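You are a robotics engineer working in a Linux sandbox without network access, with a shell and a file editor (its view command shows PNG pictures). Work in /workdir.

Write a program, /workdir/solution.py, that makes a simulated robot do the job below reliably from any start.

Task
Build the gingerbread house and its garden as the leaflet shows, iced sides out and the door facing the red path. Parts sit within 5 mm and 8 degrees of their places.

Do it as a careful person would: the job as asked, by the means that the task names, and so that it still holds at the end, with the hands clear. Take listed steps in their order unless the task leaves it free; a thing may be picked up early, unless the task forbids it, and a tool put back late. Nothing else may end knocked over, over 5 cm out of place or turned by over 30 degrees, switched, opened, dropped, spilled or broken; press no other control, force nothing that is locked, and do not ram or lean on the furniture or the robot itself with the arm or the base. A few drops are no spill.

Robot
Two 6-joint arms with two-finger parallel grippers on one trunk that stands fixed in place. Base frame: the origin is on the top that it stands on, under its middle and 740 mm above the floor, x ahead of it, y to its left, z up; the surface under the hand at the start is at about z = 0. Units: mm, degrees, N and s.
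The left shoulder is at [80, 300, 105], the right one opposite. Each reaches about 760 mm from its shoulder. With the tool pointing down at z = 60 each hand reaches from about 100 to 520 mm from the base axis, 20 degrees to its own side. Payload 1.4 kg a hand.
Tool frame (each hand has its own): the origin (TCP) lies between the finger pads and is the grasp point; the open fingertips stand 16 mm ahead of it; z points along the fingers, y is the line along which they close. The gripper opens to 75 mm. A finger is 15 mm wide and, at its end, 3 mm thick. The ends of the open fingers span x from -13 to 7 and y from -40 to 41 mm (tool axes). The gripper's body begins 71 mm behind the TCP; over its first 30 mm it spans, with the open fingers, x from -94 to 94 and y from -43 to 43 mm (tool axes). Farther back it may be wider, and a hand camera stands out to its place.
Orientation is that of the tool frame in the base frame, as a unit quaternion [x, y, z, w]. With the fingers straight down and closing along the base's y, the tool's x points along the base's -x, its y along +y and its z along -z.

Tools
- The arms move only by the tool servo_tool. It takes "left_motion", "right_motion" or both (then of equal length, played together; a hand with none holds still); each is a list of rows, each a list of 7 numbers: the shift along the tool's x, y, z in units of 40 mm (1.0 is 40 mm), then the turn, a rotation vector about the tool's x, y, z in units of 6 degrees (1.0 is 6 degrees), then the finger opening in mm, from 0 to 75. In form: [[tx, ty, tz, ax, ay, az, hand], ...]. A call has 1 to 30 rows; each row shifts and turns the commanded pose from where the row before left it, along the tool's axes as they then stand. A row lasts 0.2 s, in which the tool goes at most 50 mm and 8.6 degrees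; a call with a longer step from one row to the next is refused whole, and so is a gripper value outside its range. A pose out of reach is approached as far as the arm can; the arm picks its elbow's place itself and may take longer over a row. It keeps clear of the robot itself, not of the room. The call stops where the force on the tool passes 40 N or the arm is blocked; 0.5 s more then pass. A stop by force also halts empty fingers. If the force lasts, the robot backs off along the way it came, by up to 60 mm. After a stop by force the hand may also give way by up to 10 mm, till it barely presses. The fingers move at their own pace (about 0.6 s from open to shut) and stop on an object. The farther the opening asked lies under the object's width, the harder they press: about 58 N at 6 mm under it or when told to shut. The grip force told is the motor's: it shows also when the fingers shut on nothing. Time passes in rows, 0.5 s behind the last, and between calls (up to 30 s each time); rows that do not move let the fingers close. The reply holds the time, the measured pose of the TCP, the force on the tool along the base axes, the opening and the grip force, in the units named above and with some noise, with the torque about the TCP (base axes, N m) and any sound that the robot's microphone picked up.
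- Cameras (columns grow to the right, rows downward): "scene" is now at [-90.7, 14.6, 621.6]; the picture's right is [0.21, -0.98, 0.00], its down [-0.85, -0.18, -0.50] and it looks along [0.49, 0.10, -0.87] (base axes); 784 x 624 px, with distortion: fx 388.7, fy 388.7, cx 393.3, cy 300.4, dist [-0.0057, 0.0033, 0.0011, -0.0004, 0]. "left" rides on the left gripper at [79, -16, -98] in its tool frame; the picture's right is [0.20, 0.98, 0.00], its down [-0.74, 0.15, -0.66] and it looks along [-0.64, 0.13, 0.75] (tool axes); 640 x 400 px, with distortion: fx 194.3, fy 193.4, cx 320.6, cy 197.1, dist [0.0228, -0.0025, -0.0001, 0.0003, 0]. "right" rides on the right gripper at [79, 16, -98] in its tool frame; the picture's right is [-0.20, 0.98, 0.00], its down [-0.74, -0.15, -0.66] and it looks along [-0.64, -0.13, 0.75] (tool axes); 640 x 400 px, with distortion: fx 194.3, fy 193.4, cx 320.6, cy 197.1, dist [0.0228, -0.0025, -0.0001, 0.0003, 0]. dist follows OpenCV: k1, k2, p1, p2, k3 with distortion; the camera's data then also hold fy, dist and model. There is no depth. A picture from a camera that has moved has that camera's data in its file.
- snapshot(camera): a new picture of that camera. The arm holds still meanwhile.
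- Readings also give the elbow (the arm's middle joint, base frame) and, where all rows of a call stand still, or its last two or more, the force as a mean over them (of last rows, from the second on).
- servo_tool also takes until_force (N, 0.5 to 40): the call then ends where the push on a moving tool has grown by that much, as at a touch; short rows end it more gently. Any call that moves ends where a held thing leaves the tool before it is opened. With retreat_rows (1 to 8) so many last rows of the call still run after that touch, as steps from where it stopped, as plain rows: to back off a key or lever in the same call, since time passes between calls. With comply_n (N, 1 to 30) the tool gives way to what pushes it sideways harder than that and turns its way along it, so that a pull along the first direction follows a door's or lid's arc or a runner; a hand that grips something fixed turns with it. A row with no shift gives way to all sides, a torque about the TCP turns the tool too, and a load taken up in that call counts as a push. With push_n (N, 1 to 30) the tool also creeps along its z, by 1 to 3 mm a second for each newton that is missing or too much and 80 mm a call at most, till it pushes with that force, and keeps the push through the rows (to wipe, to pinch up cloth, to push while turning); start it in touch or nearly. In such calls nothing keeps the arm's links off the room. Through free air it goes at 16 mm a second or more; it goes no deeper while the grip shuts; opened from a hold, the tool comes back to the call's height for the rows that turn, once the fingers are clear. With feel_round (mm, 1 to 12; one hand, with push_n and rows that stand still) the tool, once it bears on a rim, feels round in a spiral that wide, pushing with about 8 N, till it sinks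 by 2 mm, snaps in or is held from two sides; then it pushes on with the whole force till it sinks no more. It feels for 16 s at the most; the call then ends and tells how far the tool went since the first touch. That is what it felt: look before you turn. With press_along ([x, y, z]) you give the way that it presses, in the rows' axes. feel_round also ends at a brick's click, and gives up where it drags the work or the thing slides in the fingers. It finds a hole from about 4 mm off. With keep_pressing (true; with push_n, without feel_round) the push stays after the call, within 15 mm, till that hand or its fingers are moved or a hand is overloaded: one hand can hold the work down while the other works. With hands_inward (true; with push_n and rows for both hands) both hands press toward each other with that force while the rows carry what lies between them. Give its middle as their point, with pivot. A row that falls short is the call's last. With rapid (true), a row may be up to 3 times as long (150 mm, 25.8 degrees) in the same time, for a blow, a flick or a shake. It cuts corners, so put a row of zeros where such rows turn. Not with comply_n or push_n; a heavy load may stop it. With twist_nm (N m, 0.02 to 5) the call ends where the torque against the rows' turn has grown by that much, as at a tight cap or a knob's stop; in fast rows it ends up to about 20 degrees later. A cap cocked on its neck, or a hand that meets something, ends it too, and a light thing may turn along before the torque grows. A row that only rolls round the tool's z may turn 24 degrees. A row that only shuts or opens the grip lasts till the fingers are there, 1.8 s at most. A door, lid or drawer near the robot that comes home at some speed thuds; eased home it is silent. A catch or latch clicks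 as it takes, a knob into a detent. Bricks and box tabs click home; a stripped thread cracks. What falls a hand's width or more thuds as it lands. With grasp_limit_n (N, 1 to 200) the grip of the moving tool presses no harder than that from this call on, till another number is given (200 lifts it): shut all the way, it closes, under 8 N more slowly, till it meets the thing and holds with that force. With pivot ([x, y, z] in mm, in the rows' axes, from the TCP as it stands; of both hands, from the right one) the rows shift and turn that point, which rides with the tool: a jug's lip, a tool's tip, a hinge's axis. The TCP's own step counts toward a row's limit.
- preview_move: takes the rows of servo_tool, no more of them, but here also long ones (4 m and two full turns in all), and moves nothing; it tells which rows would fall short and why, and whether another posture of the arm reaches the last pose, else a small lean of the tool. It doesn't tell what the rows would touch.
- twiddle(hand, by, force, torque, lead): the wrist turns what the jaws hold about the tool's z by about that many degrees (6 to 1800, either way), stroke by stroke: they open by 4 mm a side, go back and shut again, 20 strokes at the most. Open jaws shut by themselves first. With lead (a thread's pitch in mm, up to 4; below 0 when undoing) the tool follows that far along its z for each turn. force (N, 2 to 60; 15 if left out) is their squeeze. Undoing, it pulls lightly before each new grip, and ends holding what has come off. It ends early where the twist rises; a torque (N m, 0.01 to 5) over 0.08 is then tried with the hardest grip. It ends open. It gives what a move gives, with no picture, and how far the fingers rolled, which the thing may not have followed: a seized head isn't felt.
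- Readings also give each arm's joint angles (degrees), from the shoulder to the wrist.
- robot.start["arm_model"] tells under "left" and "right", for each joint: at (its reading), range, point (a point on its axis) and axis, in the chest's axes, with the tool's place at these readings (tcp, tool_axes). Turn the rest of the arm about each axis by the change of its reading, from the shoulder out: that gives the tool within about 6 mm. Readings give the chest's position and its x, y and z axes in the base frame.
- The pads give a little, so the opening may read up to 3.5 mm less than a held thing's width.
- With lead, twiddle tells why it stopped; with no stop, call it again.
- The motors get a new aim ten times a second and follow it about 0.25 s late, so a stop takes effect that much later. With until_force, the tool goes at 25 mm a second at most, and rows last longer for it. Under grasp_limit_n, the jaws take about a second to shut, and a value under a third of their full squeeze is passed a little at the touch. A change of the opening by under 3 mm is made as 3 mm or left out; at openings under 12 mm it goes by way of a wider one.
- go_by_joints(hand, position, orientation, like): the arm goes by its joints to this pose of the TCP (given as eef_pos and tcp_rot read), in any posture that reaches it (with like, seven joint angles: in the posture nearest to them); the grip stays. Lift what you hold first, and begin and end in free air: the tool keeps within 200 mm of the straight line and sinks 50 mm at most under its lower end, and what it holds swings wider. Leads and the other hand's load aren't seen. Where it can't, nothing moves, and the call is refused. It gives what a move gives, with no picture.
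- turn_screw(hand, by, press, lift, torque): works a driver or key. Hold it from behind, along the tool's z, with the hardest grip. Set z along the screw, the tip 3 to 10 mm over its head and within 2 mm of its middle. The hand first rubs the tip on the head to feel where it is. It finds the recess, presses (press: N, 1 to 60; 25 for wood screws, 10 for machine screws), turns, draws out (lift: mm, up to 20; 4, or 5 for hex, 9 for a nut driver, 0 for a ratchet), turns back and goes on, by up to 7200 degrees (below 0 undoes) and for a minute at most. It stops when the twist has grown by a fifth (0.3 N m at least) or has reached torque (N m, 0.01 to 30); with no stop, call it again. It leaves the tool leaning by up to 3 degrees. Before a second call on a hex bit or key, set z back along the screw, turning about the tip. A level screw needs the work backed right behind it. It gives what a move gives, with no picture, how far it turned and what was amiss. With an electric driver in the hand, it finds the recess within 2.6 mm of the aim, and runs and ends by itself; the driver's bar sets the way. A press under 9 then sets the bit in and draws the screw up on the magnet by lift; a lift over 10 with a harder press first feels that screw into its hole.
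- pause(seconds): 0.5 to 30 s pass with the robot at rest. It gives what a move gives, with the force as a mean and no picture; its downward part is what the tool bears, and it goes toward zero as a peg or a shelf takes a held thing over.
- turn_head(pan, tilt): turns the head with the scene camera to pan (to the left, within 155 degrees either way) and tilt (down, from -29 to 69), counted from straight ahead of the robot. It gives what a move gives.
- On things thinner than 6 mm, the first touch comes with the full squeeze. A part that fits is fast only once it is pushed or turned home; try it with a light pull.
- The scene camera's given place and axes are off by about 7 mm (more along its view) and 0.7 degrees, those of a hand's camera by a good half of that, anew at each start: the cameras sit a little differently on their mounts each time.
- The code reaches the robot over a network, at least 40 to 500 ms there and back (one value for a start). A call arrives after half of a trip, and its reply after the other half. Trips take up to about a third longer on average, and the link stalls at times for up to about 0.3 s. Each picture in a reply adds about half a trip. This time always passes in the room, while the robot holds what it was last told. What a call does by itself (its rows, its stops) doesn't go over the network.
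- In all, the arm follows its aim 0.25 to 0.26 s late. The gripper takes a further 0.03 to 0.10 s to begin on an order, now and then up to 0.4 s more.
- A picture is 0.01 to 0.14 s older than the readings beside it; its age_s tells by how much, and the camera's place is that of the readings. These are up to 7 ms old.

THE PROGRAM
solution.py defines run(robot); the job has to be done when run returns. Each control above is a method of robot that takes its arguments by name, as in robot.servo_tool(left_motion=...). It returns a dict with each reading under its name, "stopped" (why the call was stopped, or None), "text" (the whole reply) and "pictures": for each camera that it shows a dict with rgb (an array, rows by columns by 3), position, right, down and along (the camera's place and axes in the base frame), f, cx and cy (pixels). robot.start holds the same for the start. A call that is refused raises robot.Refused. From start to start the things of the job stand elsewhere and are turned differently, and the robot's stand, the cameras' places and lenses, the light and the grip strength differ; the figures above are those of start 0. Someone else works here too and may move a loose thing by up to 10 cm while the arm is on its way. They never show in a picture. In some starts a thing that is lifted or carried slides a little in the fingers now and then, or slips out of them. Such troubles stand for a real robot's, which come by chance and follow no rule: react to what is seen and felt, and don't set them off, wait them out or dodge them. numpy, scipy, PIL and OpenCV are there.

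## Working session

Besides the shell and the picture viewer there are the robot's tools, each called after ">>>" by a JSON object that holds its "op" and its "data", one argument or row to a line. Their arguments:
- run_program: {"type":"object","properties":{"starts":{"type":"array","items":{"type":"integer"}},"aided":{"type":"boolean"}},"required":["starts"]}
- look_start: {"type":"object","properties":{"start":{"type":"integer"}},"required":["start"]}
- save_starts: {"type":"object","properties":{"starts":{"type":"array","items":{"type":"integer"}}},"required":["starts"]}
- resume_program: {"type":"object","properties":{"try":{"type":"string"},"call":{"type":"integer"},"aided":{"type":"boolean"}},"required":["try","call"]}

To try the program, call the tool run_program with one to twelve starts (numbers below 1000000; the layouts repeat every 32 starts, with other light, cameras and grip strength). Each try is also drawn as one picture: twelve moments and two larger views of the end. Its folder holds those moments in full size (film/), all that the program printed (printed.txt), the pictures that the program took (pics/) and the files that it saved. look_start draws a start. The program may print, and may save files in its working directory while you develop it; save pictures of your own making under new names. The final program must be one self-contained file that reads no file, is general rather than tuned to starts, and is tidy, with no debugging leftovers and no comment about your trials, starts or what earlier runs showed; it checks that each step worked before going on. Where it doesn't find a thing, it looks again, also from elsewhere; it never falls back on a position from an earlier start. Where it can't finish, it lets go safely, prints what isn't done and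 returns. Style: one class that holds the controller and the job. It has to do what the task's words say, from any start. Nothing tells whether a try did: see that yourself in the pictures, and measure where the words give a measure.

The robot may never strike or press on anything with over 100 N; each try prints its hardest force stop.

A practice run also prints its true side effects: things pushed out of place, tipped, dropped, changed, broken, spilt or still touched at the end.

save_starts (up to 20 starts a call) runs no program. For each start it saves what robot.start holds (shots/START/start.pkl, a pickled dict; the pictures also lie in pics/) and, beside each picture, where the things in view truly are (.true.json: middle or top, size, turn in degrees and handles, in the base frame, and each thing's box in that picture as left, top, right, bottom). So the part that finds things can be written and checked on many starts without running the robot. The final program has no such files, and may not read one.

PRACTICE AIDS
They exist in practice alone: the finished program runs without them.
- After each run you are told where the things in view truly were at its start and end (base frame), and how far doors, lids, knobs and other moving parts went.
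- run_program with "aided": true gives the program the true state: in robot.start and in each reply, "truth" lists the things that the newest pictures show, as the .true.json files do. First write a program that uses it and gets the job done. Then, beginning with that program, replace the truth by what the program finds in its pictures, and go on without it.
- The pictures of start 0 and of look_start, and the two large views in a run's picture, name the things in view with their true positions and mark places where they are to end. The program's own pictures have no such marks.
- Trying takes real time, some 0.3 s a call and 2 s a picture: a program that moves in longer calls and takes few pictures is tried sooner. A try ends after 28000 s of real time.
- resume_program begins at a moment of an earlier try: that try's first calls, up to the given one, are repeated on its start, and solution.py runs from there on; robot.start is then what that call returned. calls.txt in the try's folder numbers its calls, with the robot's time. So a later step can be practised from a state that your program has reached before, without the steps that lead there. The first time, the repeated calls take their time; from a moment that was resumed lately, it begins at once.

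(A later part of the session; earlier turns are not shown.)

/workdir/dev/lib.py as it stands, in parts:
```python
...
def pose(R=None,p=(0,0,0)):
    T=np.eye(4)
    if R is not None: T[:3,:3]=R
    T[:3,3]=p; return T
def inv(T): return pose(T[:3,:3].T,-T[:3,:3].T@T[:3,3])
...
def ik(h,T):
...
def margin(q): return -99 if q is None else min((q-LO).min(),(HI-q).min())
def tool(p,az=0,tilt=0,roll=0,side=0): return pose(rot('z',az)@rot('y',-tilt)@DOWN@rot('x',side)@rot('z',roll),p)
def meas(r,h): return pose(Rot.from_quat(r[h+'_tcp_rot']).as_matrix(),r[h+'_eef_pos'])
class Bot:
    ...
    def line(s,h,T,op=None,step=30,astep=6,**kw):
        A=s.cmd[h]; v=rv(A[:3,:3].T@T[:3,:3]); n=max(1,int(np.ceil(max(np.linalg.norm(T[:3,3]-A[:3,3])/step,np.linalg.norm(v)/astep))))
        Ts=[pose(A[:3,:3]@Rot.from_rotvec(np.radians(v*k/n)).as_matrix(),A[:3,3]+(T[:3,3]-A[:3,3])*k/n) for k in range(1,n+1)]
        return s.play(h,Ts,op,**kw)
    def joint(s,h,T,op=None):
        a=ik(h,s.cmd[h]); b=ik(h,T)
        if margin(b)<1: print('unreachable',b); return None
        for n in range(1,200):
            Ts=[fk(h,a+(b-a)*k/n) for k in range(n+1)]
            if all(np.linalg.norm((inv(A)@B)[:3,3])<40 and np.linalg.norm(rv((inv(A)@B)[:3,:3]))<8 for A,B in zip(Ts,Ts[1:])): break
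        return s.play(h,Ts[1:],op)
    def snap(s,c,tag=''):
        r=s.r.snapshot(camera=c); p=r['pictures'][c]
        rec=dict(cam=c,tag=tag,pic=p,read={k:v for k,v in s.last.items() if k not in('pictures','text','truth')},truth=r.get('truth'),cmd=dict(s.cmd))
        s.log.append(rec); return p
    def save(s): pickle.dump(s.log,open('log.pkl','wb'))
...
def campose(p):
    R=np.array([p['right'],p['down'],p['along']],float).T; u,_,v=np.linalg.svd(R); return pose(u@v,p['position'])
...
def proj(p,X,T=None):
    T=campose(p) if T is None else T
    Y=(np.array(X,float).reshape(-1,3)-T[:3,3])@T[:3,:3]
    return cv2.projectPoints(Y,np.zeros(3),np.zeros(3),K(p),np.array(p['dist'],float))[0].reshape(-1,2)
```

View /workdir/pics/leafs.png

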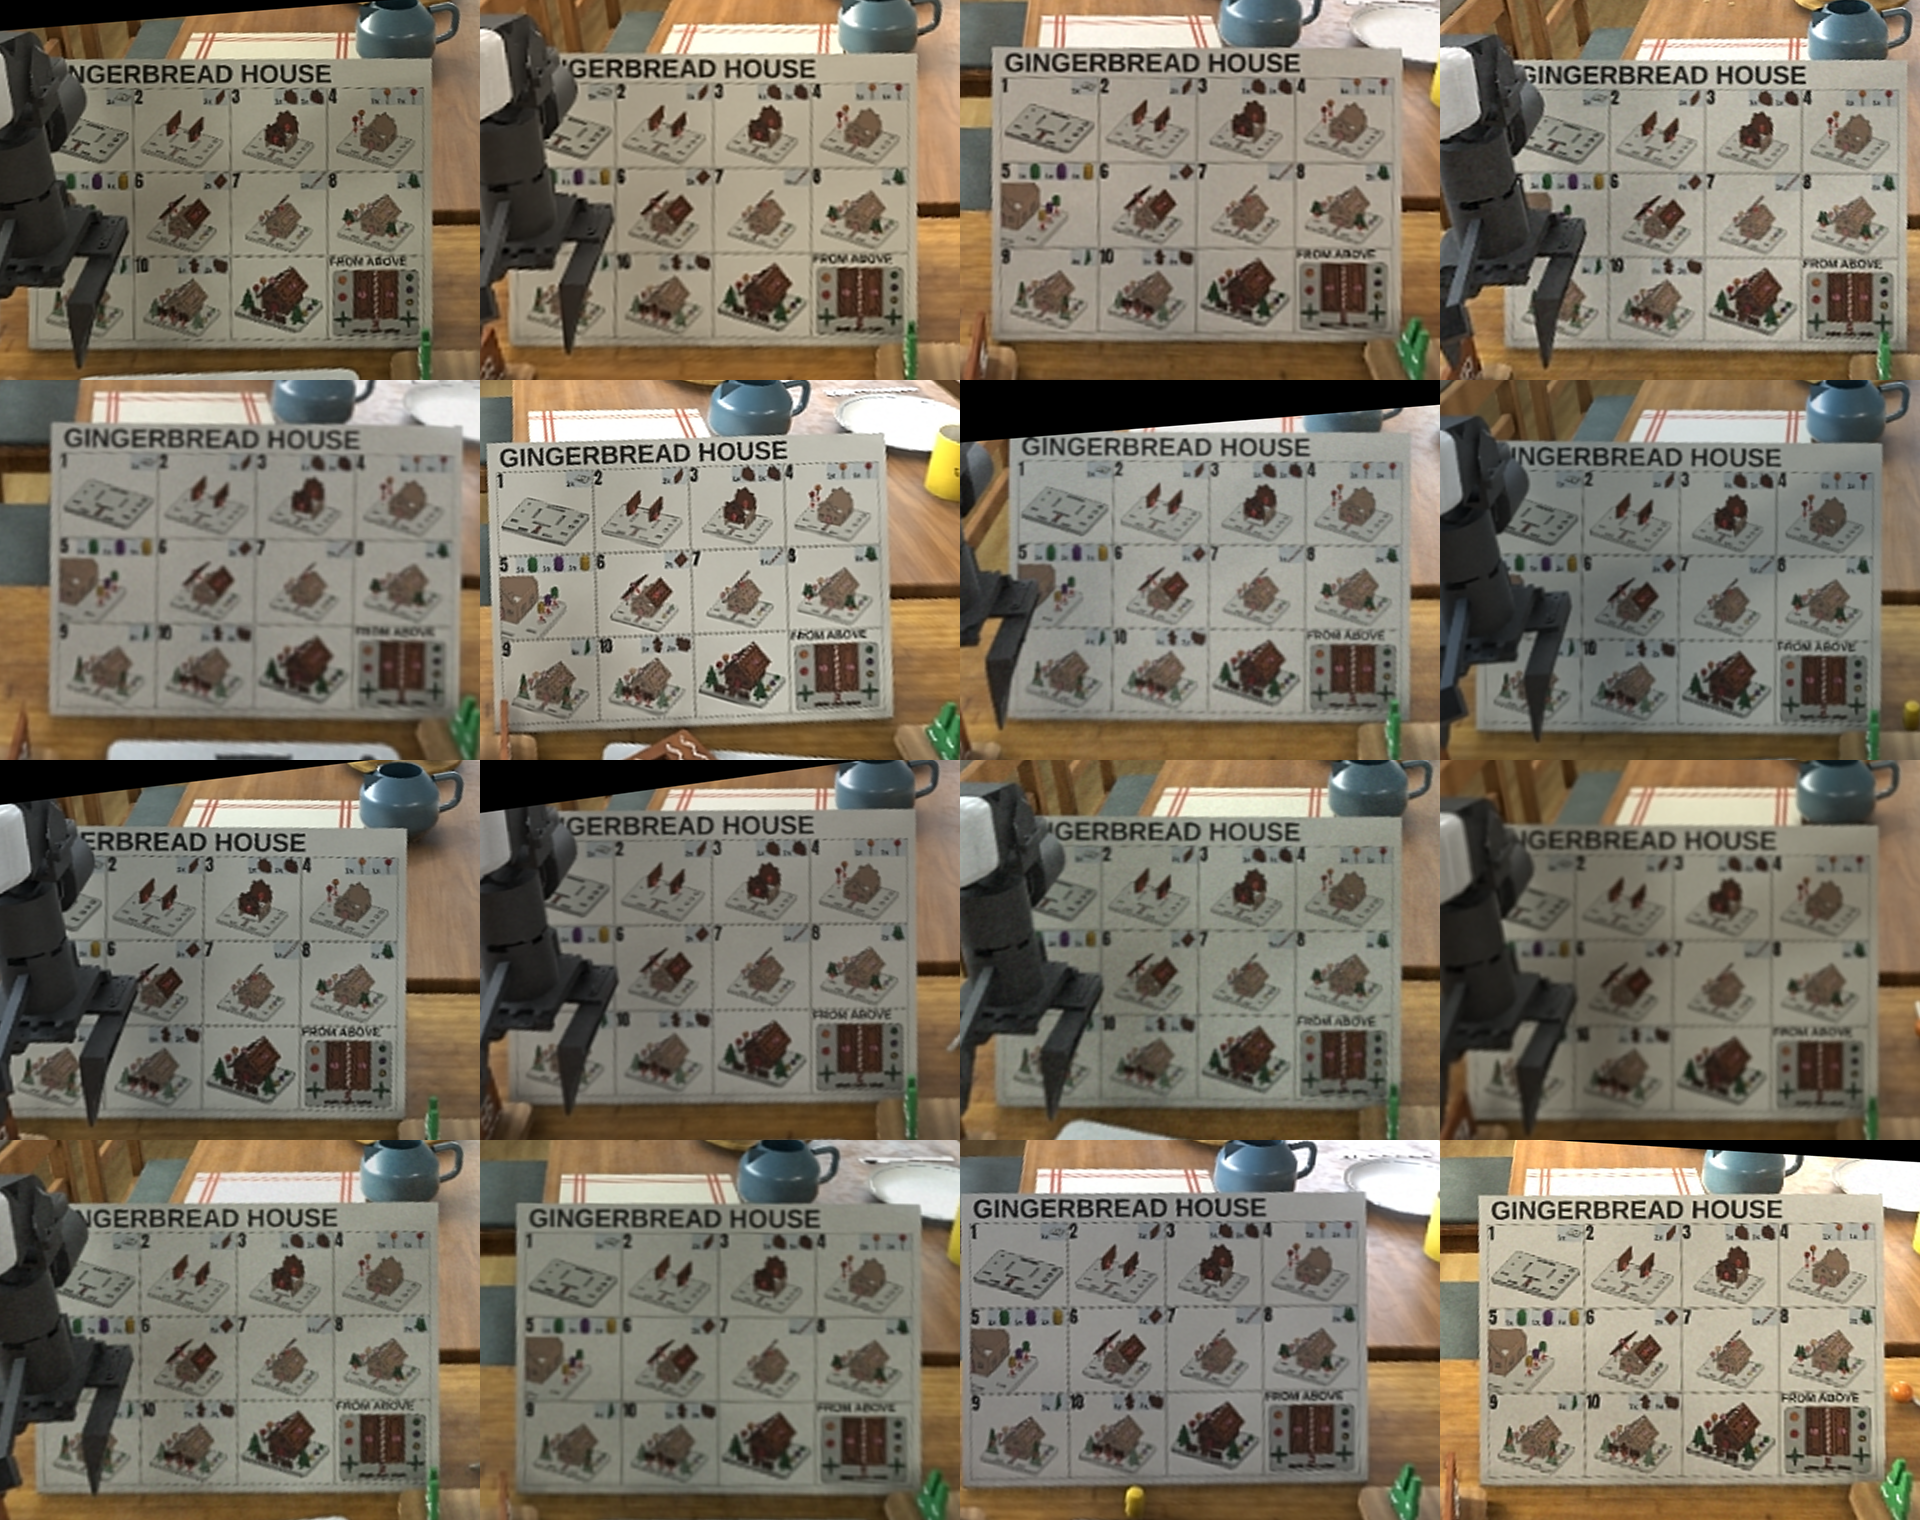

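View /workdir/pics/tops0.png

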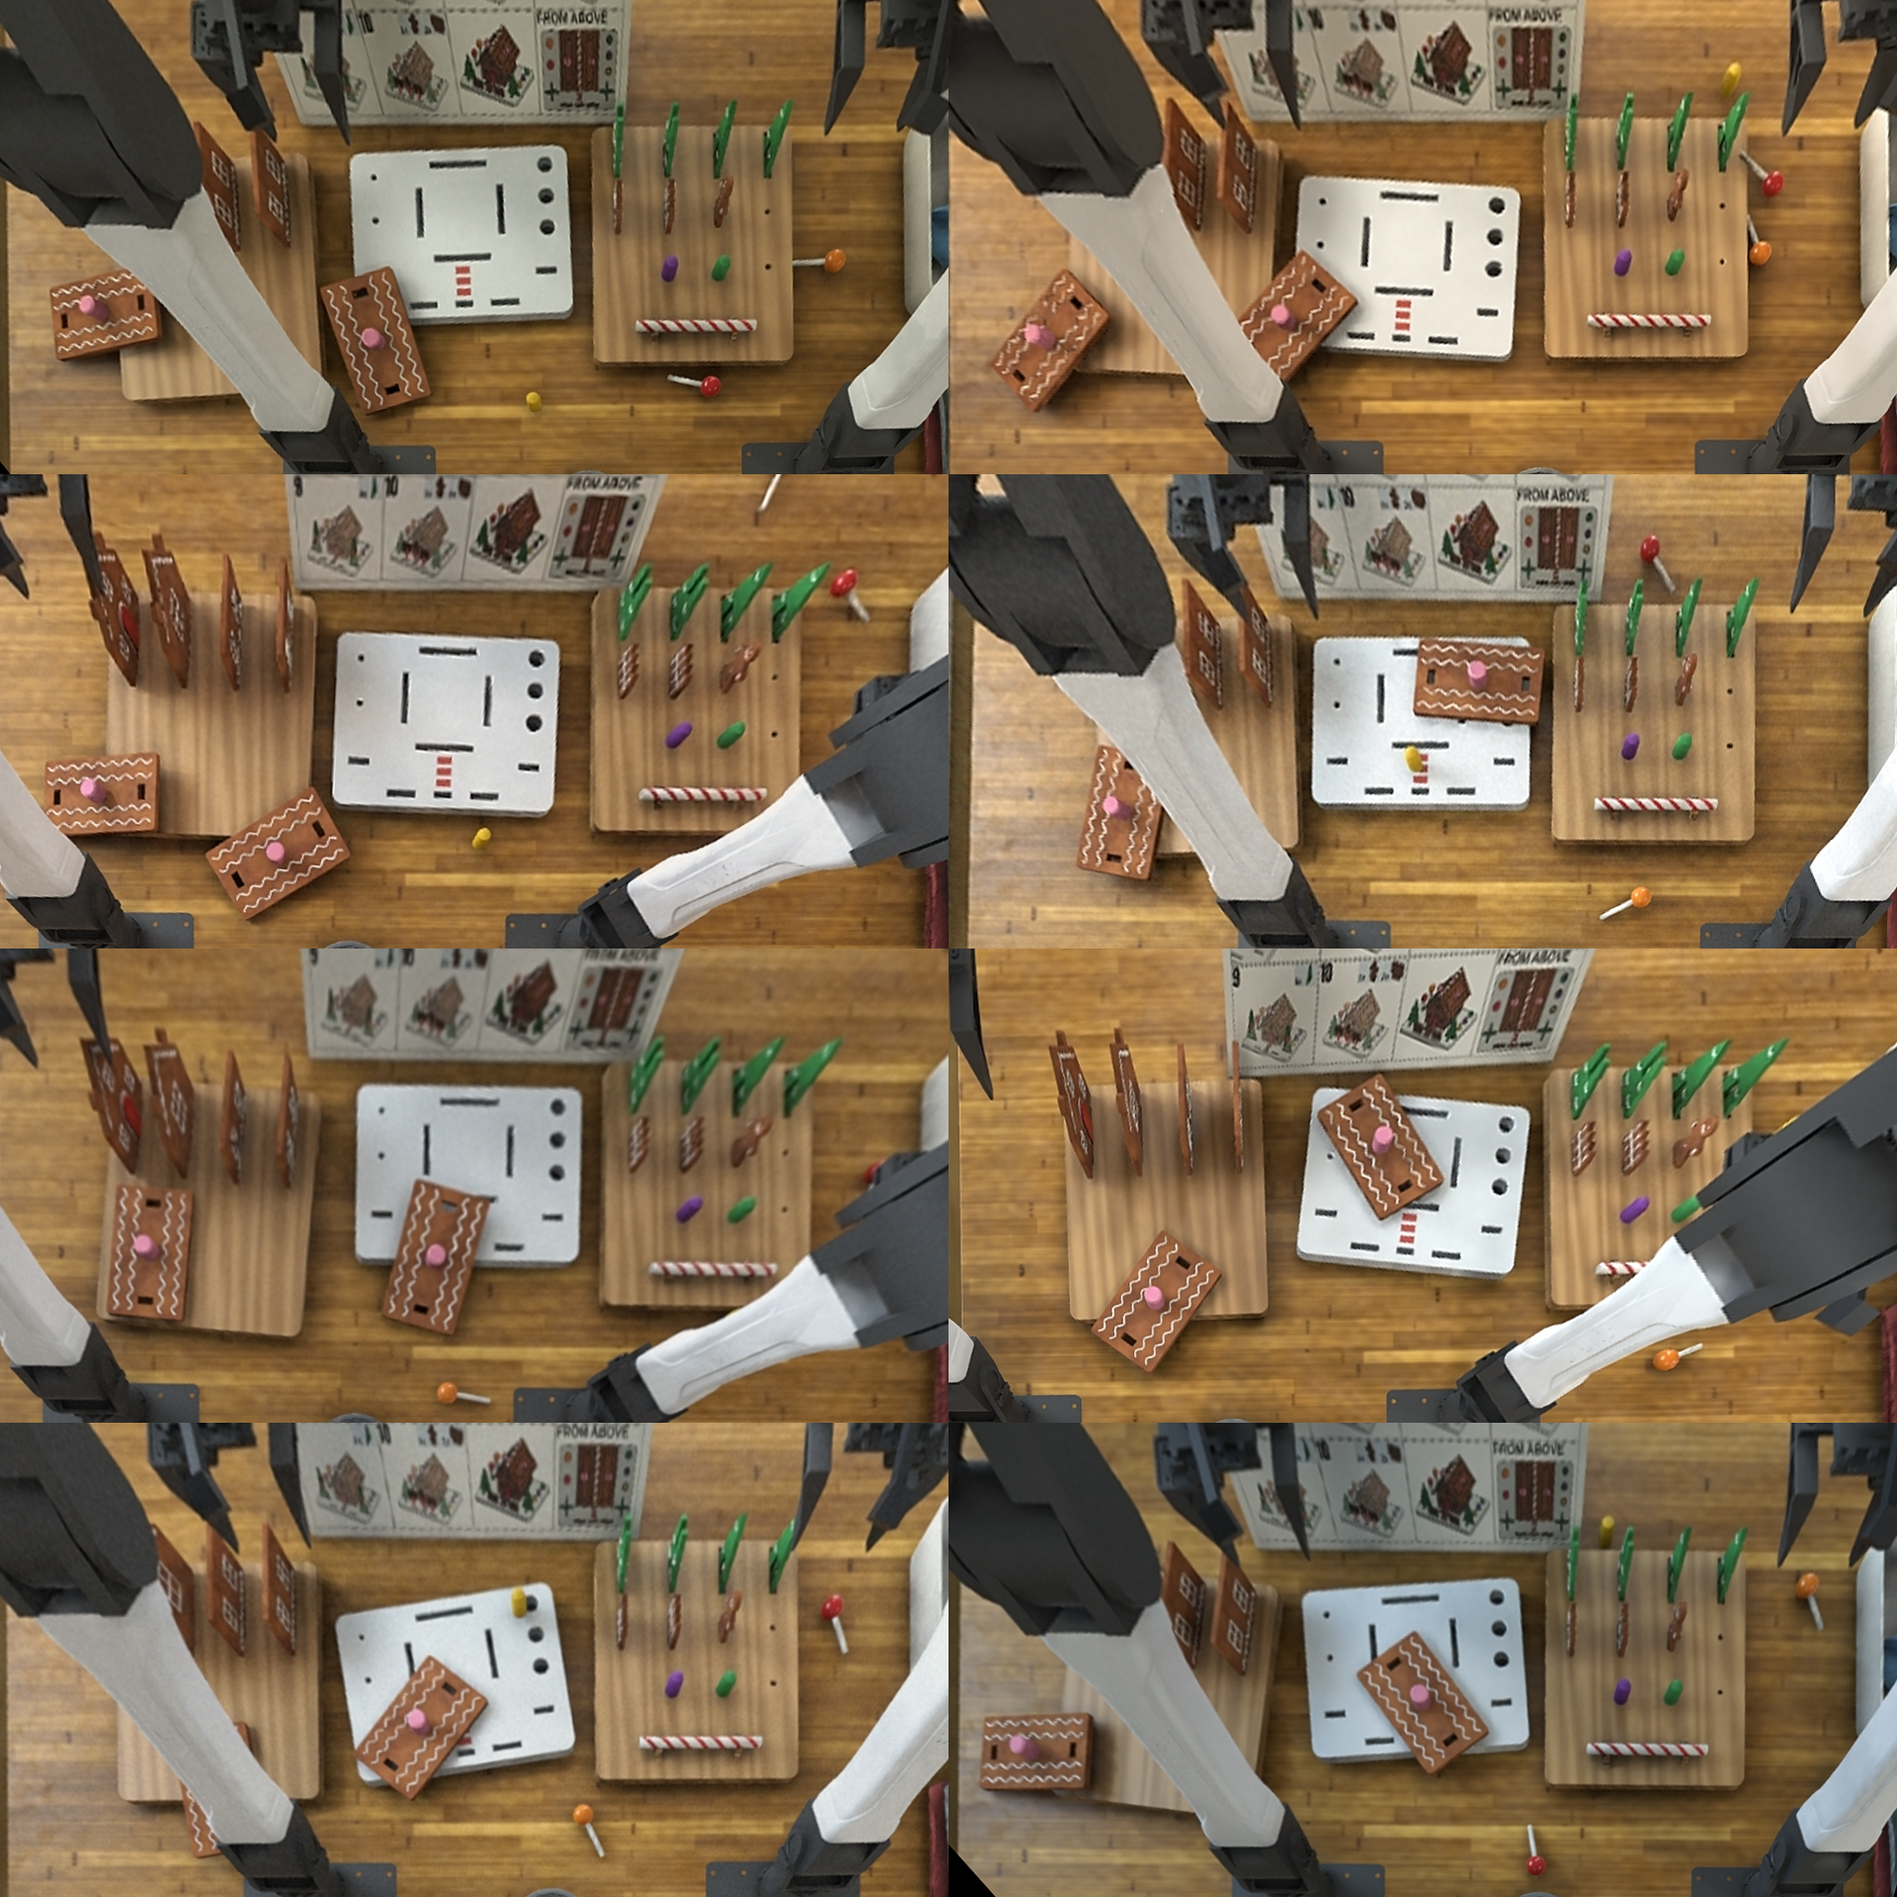

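View /workdir/pics/tops1.png

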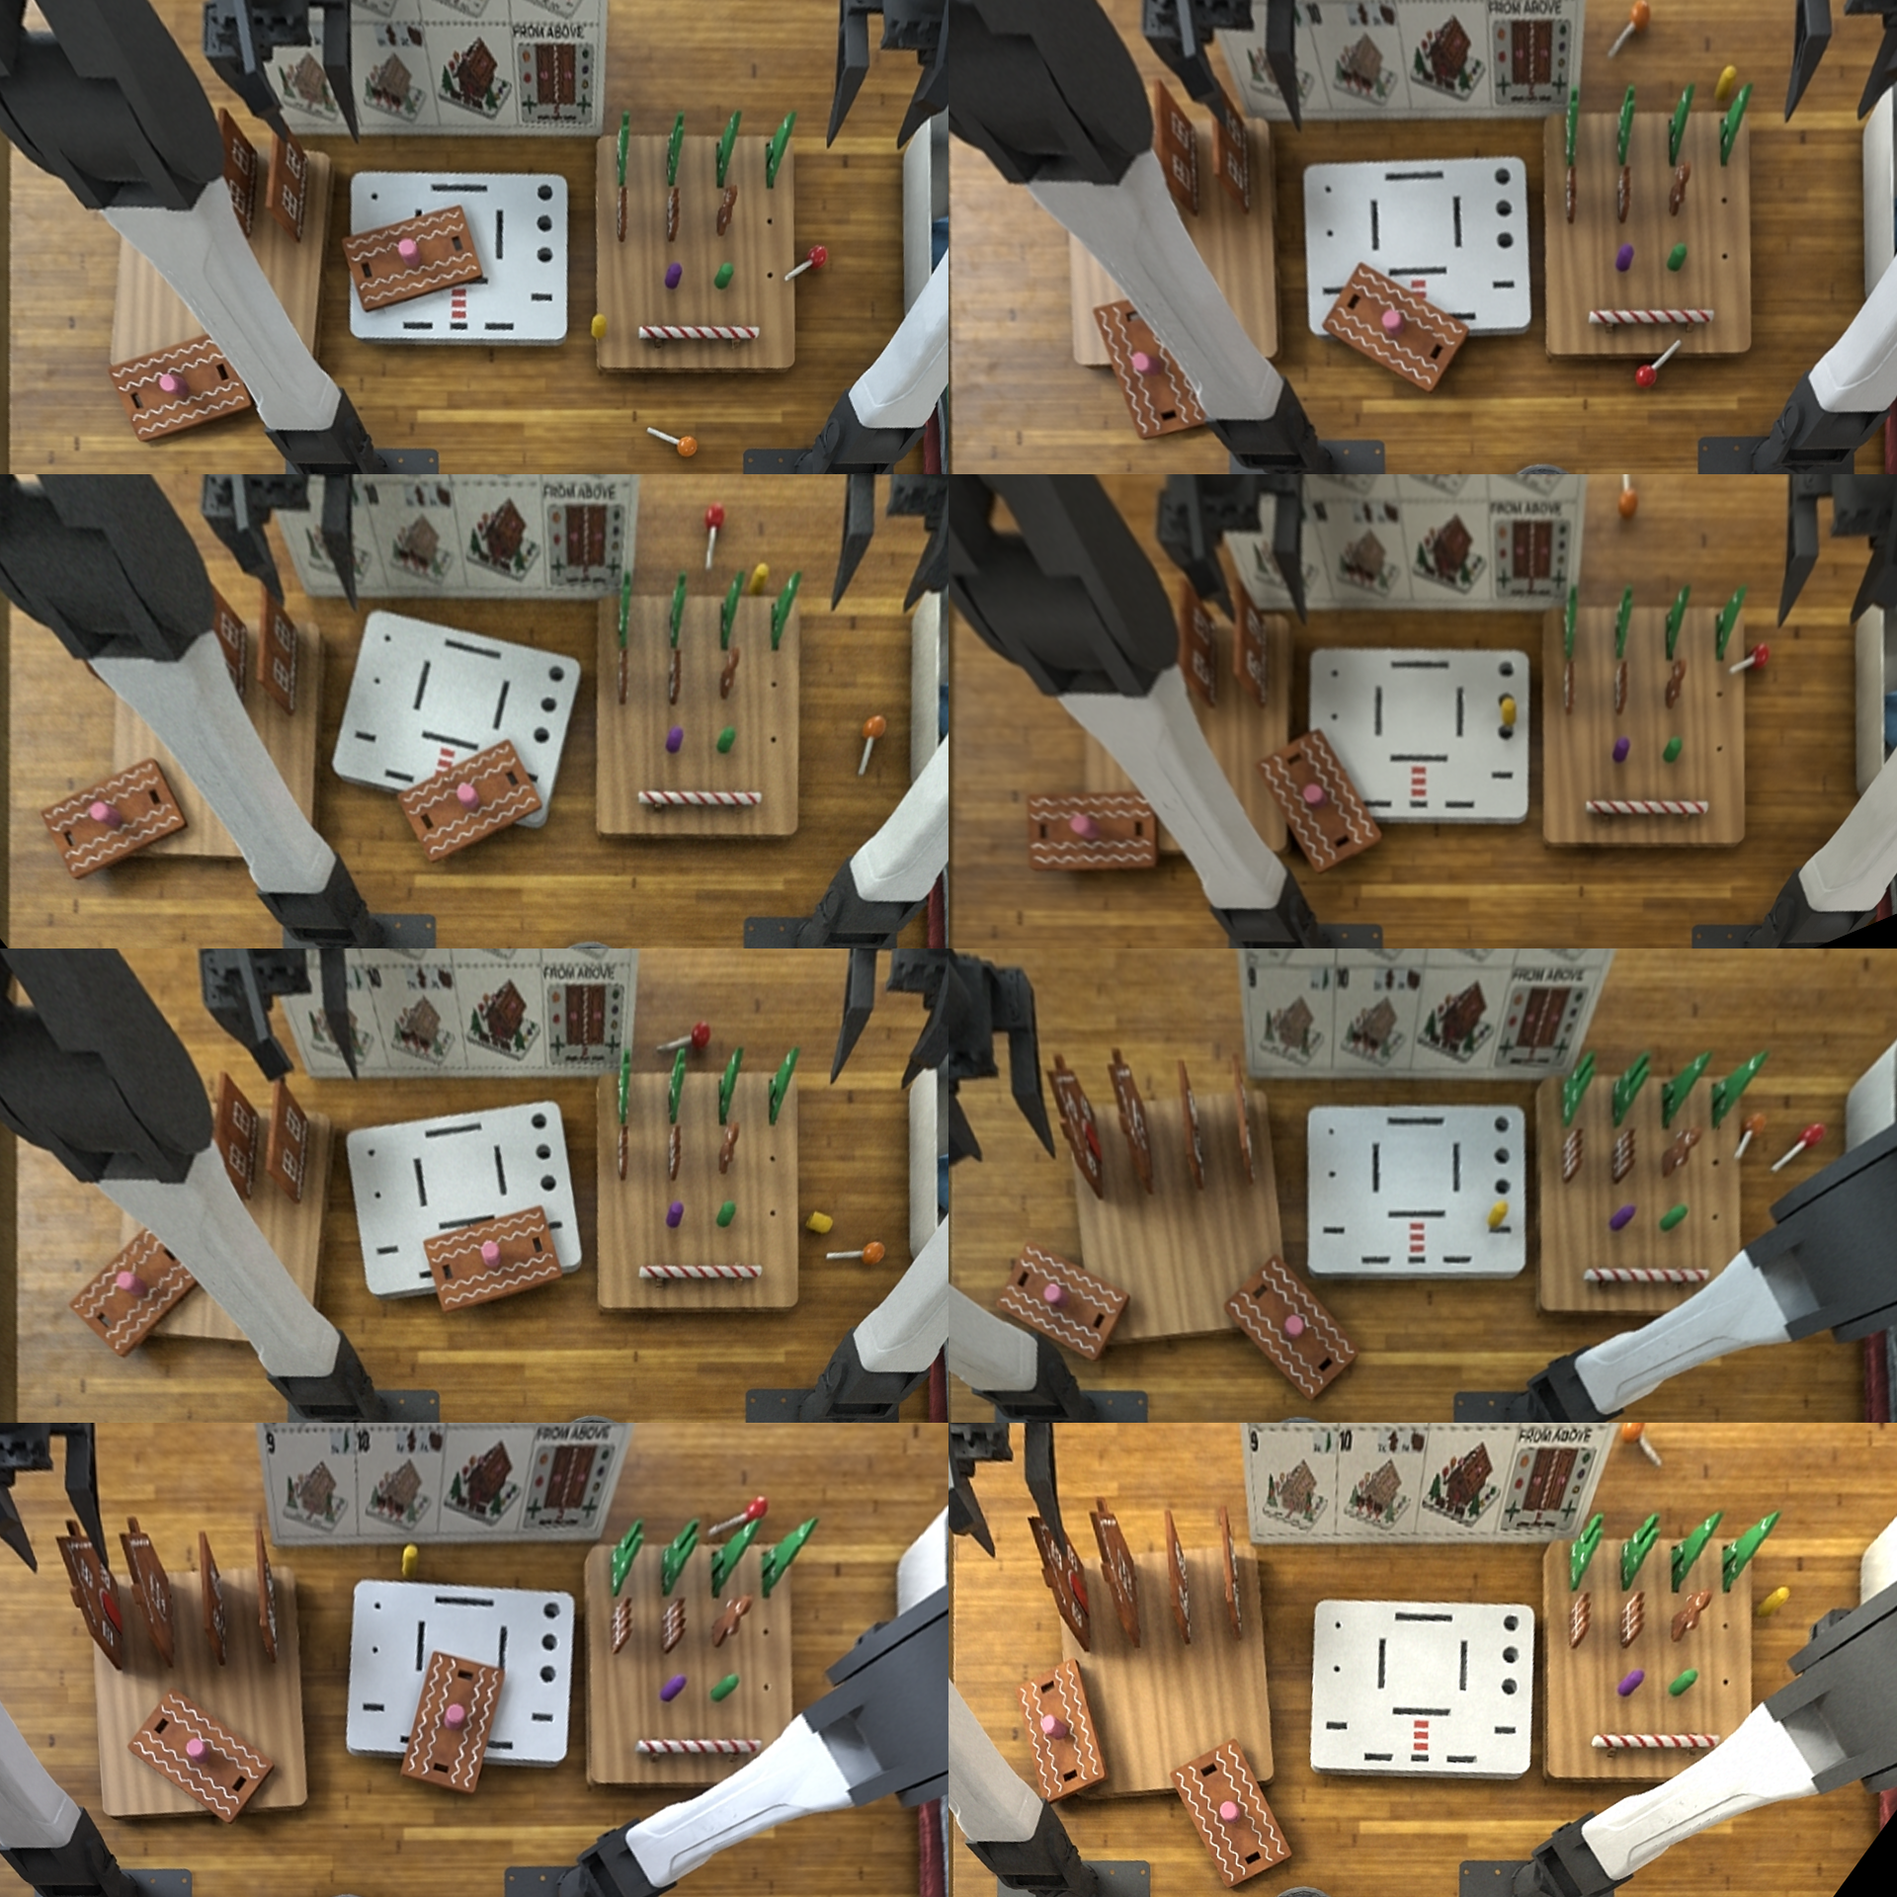

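```bash
cd /workdir
cat > solution.py <<'E'
import sys; sys.path.insert(0,'/workdir/dev')
from lib import *
def run(robot):
    b=Bot(robot); rng=np.random.default_rng(0)
    b.line('left',tool([370,300,165],0,20)); b.line('left',tool([330,330,210],10,35))
    b.line('right',tool([170,-540,190],-58,25))
    b.snap('scene')
    bx,by=327,-120
    # right arm over the board
    b.joint('right',tool([300,-330,200],0,30))
    for k in range(26):
        for _ in range(500):
            p=np.array([bx+rng.uniform(-40,110),by+rng.uniform(-90,70),rng.uniform(50,150)])
            az=np.degrees(np.arctan2(p[1]+300,p[0]-60)); T=tool(p,az+rng.uniform(-40,40),rng.uniform(-5,25),rng.uniform(-80,80))
            c=T@np.array([79,16,-98,1]); 
            pic=dict(b.r.start['pictures']['right']); C=T@inv(meas(b.r.start,'right'))@campose(pic)
            uv=proj(pic,[[bx,by,18]],C)[0]
            if margin(ik('right',T))>4 and 120<uv[0]<520 and 40<uv[1]<190 and c[2]>95 and -250<c[1]<-10: break
        else: continue
        b.joint('right',T); b.snap('right','board')
    b.line('right',pose(b.cmd['right'][:3,:3],b.cmd['right'][:3,3]+[0,0,15]))
    b.joint('right',tool([300,-250,200],0,30))
    # garden tray
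    for p,az,t,r in [((400,-400,130),-15,15,0),((480,-400,130),-15,25,0),((480,-480,130),-25,28,0),((330,-450,110),-30,5,0),((300,-430,90),-30,0,0),((400,-430,130),-20,15,60),((420,-420,130),-20,15,-60),((440,-380,125),-15,20,90),((440,-470,125),-25,25,-90),((380,-390,115),-15,5,100),((380,-470,110),-30,8,-70)]:
        if b.joint('right',tool(p,az,t,r)) is not None: b.snap('right','tray')
    b.joint('right',tool([300,-400,200],-20,30))
    # left arm: rack and board
    for p,az,t,r in [((400,180,180),-20,28,0),((380,110,150),-30,20,0),((420,120,150),-30,25,70),((400,170,175),-20,25,90),((400,100,130),-30,20,-60),((300,200,150),-20,10,0),((280,310,110),0,0,0),((230,100,110),-50,0,0),((400,240,175),-10,25,90),((400,220,175),-10,25,-90)]:
        if b.joint('left',tool(p,az,t,r)) is not None: b.snap('left','rack')
    b.joint('left',tool([330,100,200],-40,30))
    for k in range(14):
        for _ in range(2000):
            p=np.array([bx+rng.uniform(-60,80),by+rng.uniform(-40,70),rng.uniform(90,150)])
            az=np.degrees(np.arctan2(p[1]-300,p[0]-60)); T=tool(p,az+rng.uniform(-30,30),rng.uniform(10,35),rng.uniform(-60,60))
            c=T@np.array([79,-16,-98,1]); 
            pic=dict(b.r.start['pictures']['left']); C=T@inv(meas(b.r.start,'left'))@campose(pic)
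            uv=proj(pic,[[bx,by,18]],C)[0]
            if margin(ik('left',T))>4 and 120<uv[0]<520 and 40<uv[1]<170 and c[2]>125: break
        else: continue
        b.joint('left',T); b.snap('left','board')
    b.snap('scene')
    b.save()
E
```

```text
(no output)
```

>>> {"op": "run_program", "data": {
  "starts": [2],
  "aided": true
}}

```text
start 2: the program ran to its end; ended at 211 s after 132 calls; force stops 0; side effects: none; picture: runs/006_start2/film.png
truly, at the start (base frame, mm): snow board middle [327.0, -120.0, 9.0], turned -92.0 degrees; front gable middle [426.0, 266.0, 68.0], turned -2.0 degrees; side wall middle [421.0, 140.0, 40.0], turned -2.0 degrees; roof panel middle [161.0, 89.0, 25.0], turned 31.0 degrees; lower tree half middle [457.0, -339.0, 39.0], turned 0.0 degrees; upper tree half middle [457.0, -467.0, 45.0], turned 0.0 degrees; garden fence middle [381.0, -339.0, 27.0], turned 0.0 degrees; back gable middle [424.0, 204.0, 68.0], turned -2.0 degrees; side wall middle [419.0, 76.0, 40.0], turned -2.0 degrees; roof panel middle [234.0, 312.0, 28.0], turned 178.0 degrees; lower tree half middle [457.0, -403.0, 39.0], turned 0.0 degrees; upper tree half middle [457.0, -531.0, 45.0], turned 0.0 degrees; garden fence middle [381.0, -403.0, 27.0], turned 0.0 degrees; gingerbread man middle [381.0, -467.0, 37.0], turned 0.0 degrees; candy stick middle [235.0, -435.0, 26.0], turned -90.0 degrees; red lollipop middle [490.0, -634.0, 8.0], turned 140.0 degrees
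truly, at the end (base frame, mm): snow board middle [327.0, -120.0, 9.0], turned -92.0 degrees; front gable middle [426.0, 266.0, 68.0], turned -2.0 degrees; side wall middle [421.0, 140.0, 40.0], turned -2.0 degrees; roof panel middle [161.0, 89.0, 25.0], turned 31.0 degrees; lower tree half middle [457.0, -339.0, 39.0], turned 0.0 degrees; upper tree half middle [457.0, -467.0, 45.0], turned 0.0 degrees; garden fence middle [381.0, -339.0, 27.0], turned 0.0 degrees; back gable middle [424.0, 204.0, 68.0], turned -2.0 degrees; side wall middle [419.0, 76.0, 40.0], turned -2.0 degrees; roof panel middle [234.0, 312.0, 28.0], turned 178.0 degrees; lower tree half middle [457.0, -403.0, 39.0], turned 0.0 degrees; upper tree half middle [457.0, -531.0, 45.0], turned 0.0 degrees; garden fence middle [381.0, -403.0, 27.0], turned 0.0 degrees; gingerbread man middle [381.0, -467.0, 37.0], turned 0.0 degrees; candy stick middle [235.0, -435.0, 26.0], turned -90.0 degrees; red lollipop middle [490.0, -634.0, 8.0], turned 140.0 degrees
```

```bash
cd /workdir/dev && cat >> lib.py <<'E'
def sheet(ims,path,cols=3,labels=None):
    h=max(i.shape[0] for i in ims); w=max(i.shape[1] for i in ims); rows=-(-len(ims)//cols); W=np.zeros((h*rows,w*cols,3),np.uint8)
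    for k,i in enumerate(ims):
        i=np.ascontiguousarray(i).copy()
        cv2.putText(i,str(labels[k] if labels is not None else k),(4,16),0,.55,(0,255,255),2)
        W[k//cols*h:k//cols*h+i.shape[0],k%cols*w:k%cols*w+i.shape[1]]=i
    cv2.imwrite(path,W[...,::-1])
E
python3 - <<'E'
from lib import *
L=pickle.load(open('../runs/006_start2/log.pkl','rb'))
print([(i,l['cam'][0],l['tag']) for i,l in enumerate(L)])
idx=[1,2,3,27,28,30,31,32,33,34,35,36]
sheet([L[i]['pic']['rgb'][:260][::-1,::-1] for i in idx],'../pics/m1.png',3,idx)
idx=[38,39,40,41,42,43,44,45,46]
sheet([L[i]['pic']['rgb'][:300][::-1,::-1] for i in idx],'../pics/m2.png',3,idx)
print([t['name'] for t in L[28]['truth']])
E
```

```text
[(0, 's', ''), (1, 'r', 'board'), (2, 'r', 'board'), (3, 'r', 'board'), (4, 'r', 'board'), (5, 'r', 'board'), (6, 'r', 'board'), (7, 'r', 'board'), (8, 'r', 'board'), (9, 'r', 'board'), (10, 'r', 'board'), (11, 'r', 'board'), (12, 'r', 'board'), (13, 'r', 'board'), (14, 'r', 'board'), (15, 'r', 'board'), (16, 'r', 'board'), (17, 'r', 'board'), (18, 'r', 'board'), (19, 'r', 'board'), (20, 'r', 'board'), (21, 'r', 'board'), (22, 'r', 'board'), (23, 'r', 'board'), (24, 'r', 'board'), (25, 'r', 'board'), (26, 'r', 'board'), (27, 'r', 'tray'), (28, 'r', 'tray'), (29, 'r', 'tray'), (30, 'r', 'tray'), (31, 'r', 'tray'), (32, 'r', 'tray'), (33, 'r', 'tray'), (34, 'r', 'tray'), (35, 'r', 'tray'), (36, 'r', 'tray'), (37, 'r', 'tray'), (38, 'l', 'rack'), (39, 'l', 'rack'), (40, 'l', 'rack'), (41, 'l', 'rack'), (42, 'l', 'rack'), (43, 'l', 'rack'), (44, 'l', 'rack'), (45, 'l', 'rack'), (46, 'l', 'rack'), (47, 'l', 'rack'), (48, 'l', 'board'), (49, 'l', 'board'), (50, 'l', 'board'), (51, 'l', 'board'), (52, 'l', 'board'), (53, 'l', 'board'), (54, 'l', 'board'), (55, 'l', 'board'), (56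, 'l', 'board'), (57, 'l', 'board'), (58, 'l', 'board'), (59, 'l', 'board'), (60, 'l', 'board'), (61, 'l', 'board'), (62, 's', '')]
['snow board', 'front gable', 'side wall', 'roof panel', 'lower tree half', 'upper tree half', 'garden fence', 'back gable', 'side wall', 'roof panel', 'lower tree half', 'upper tree half', 'garden fence', 'gingerbread man', 'candy stick', 'red lollipop']
```

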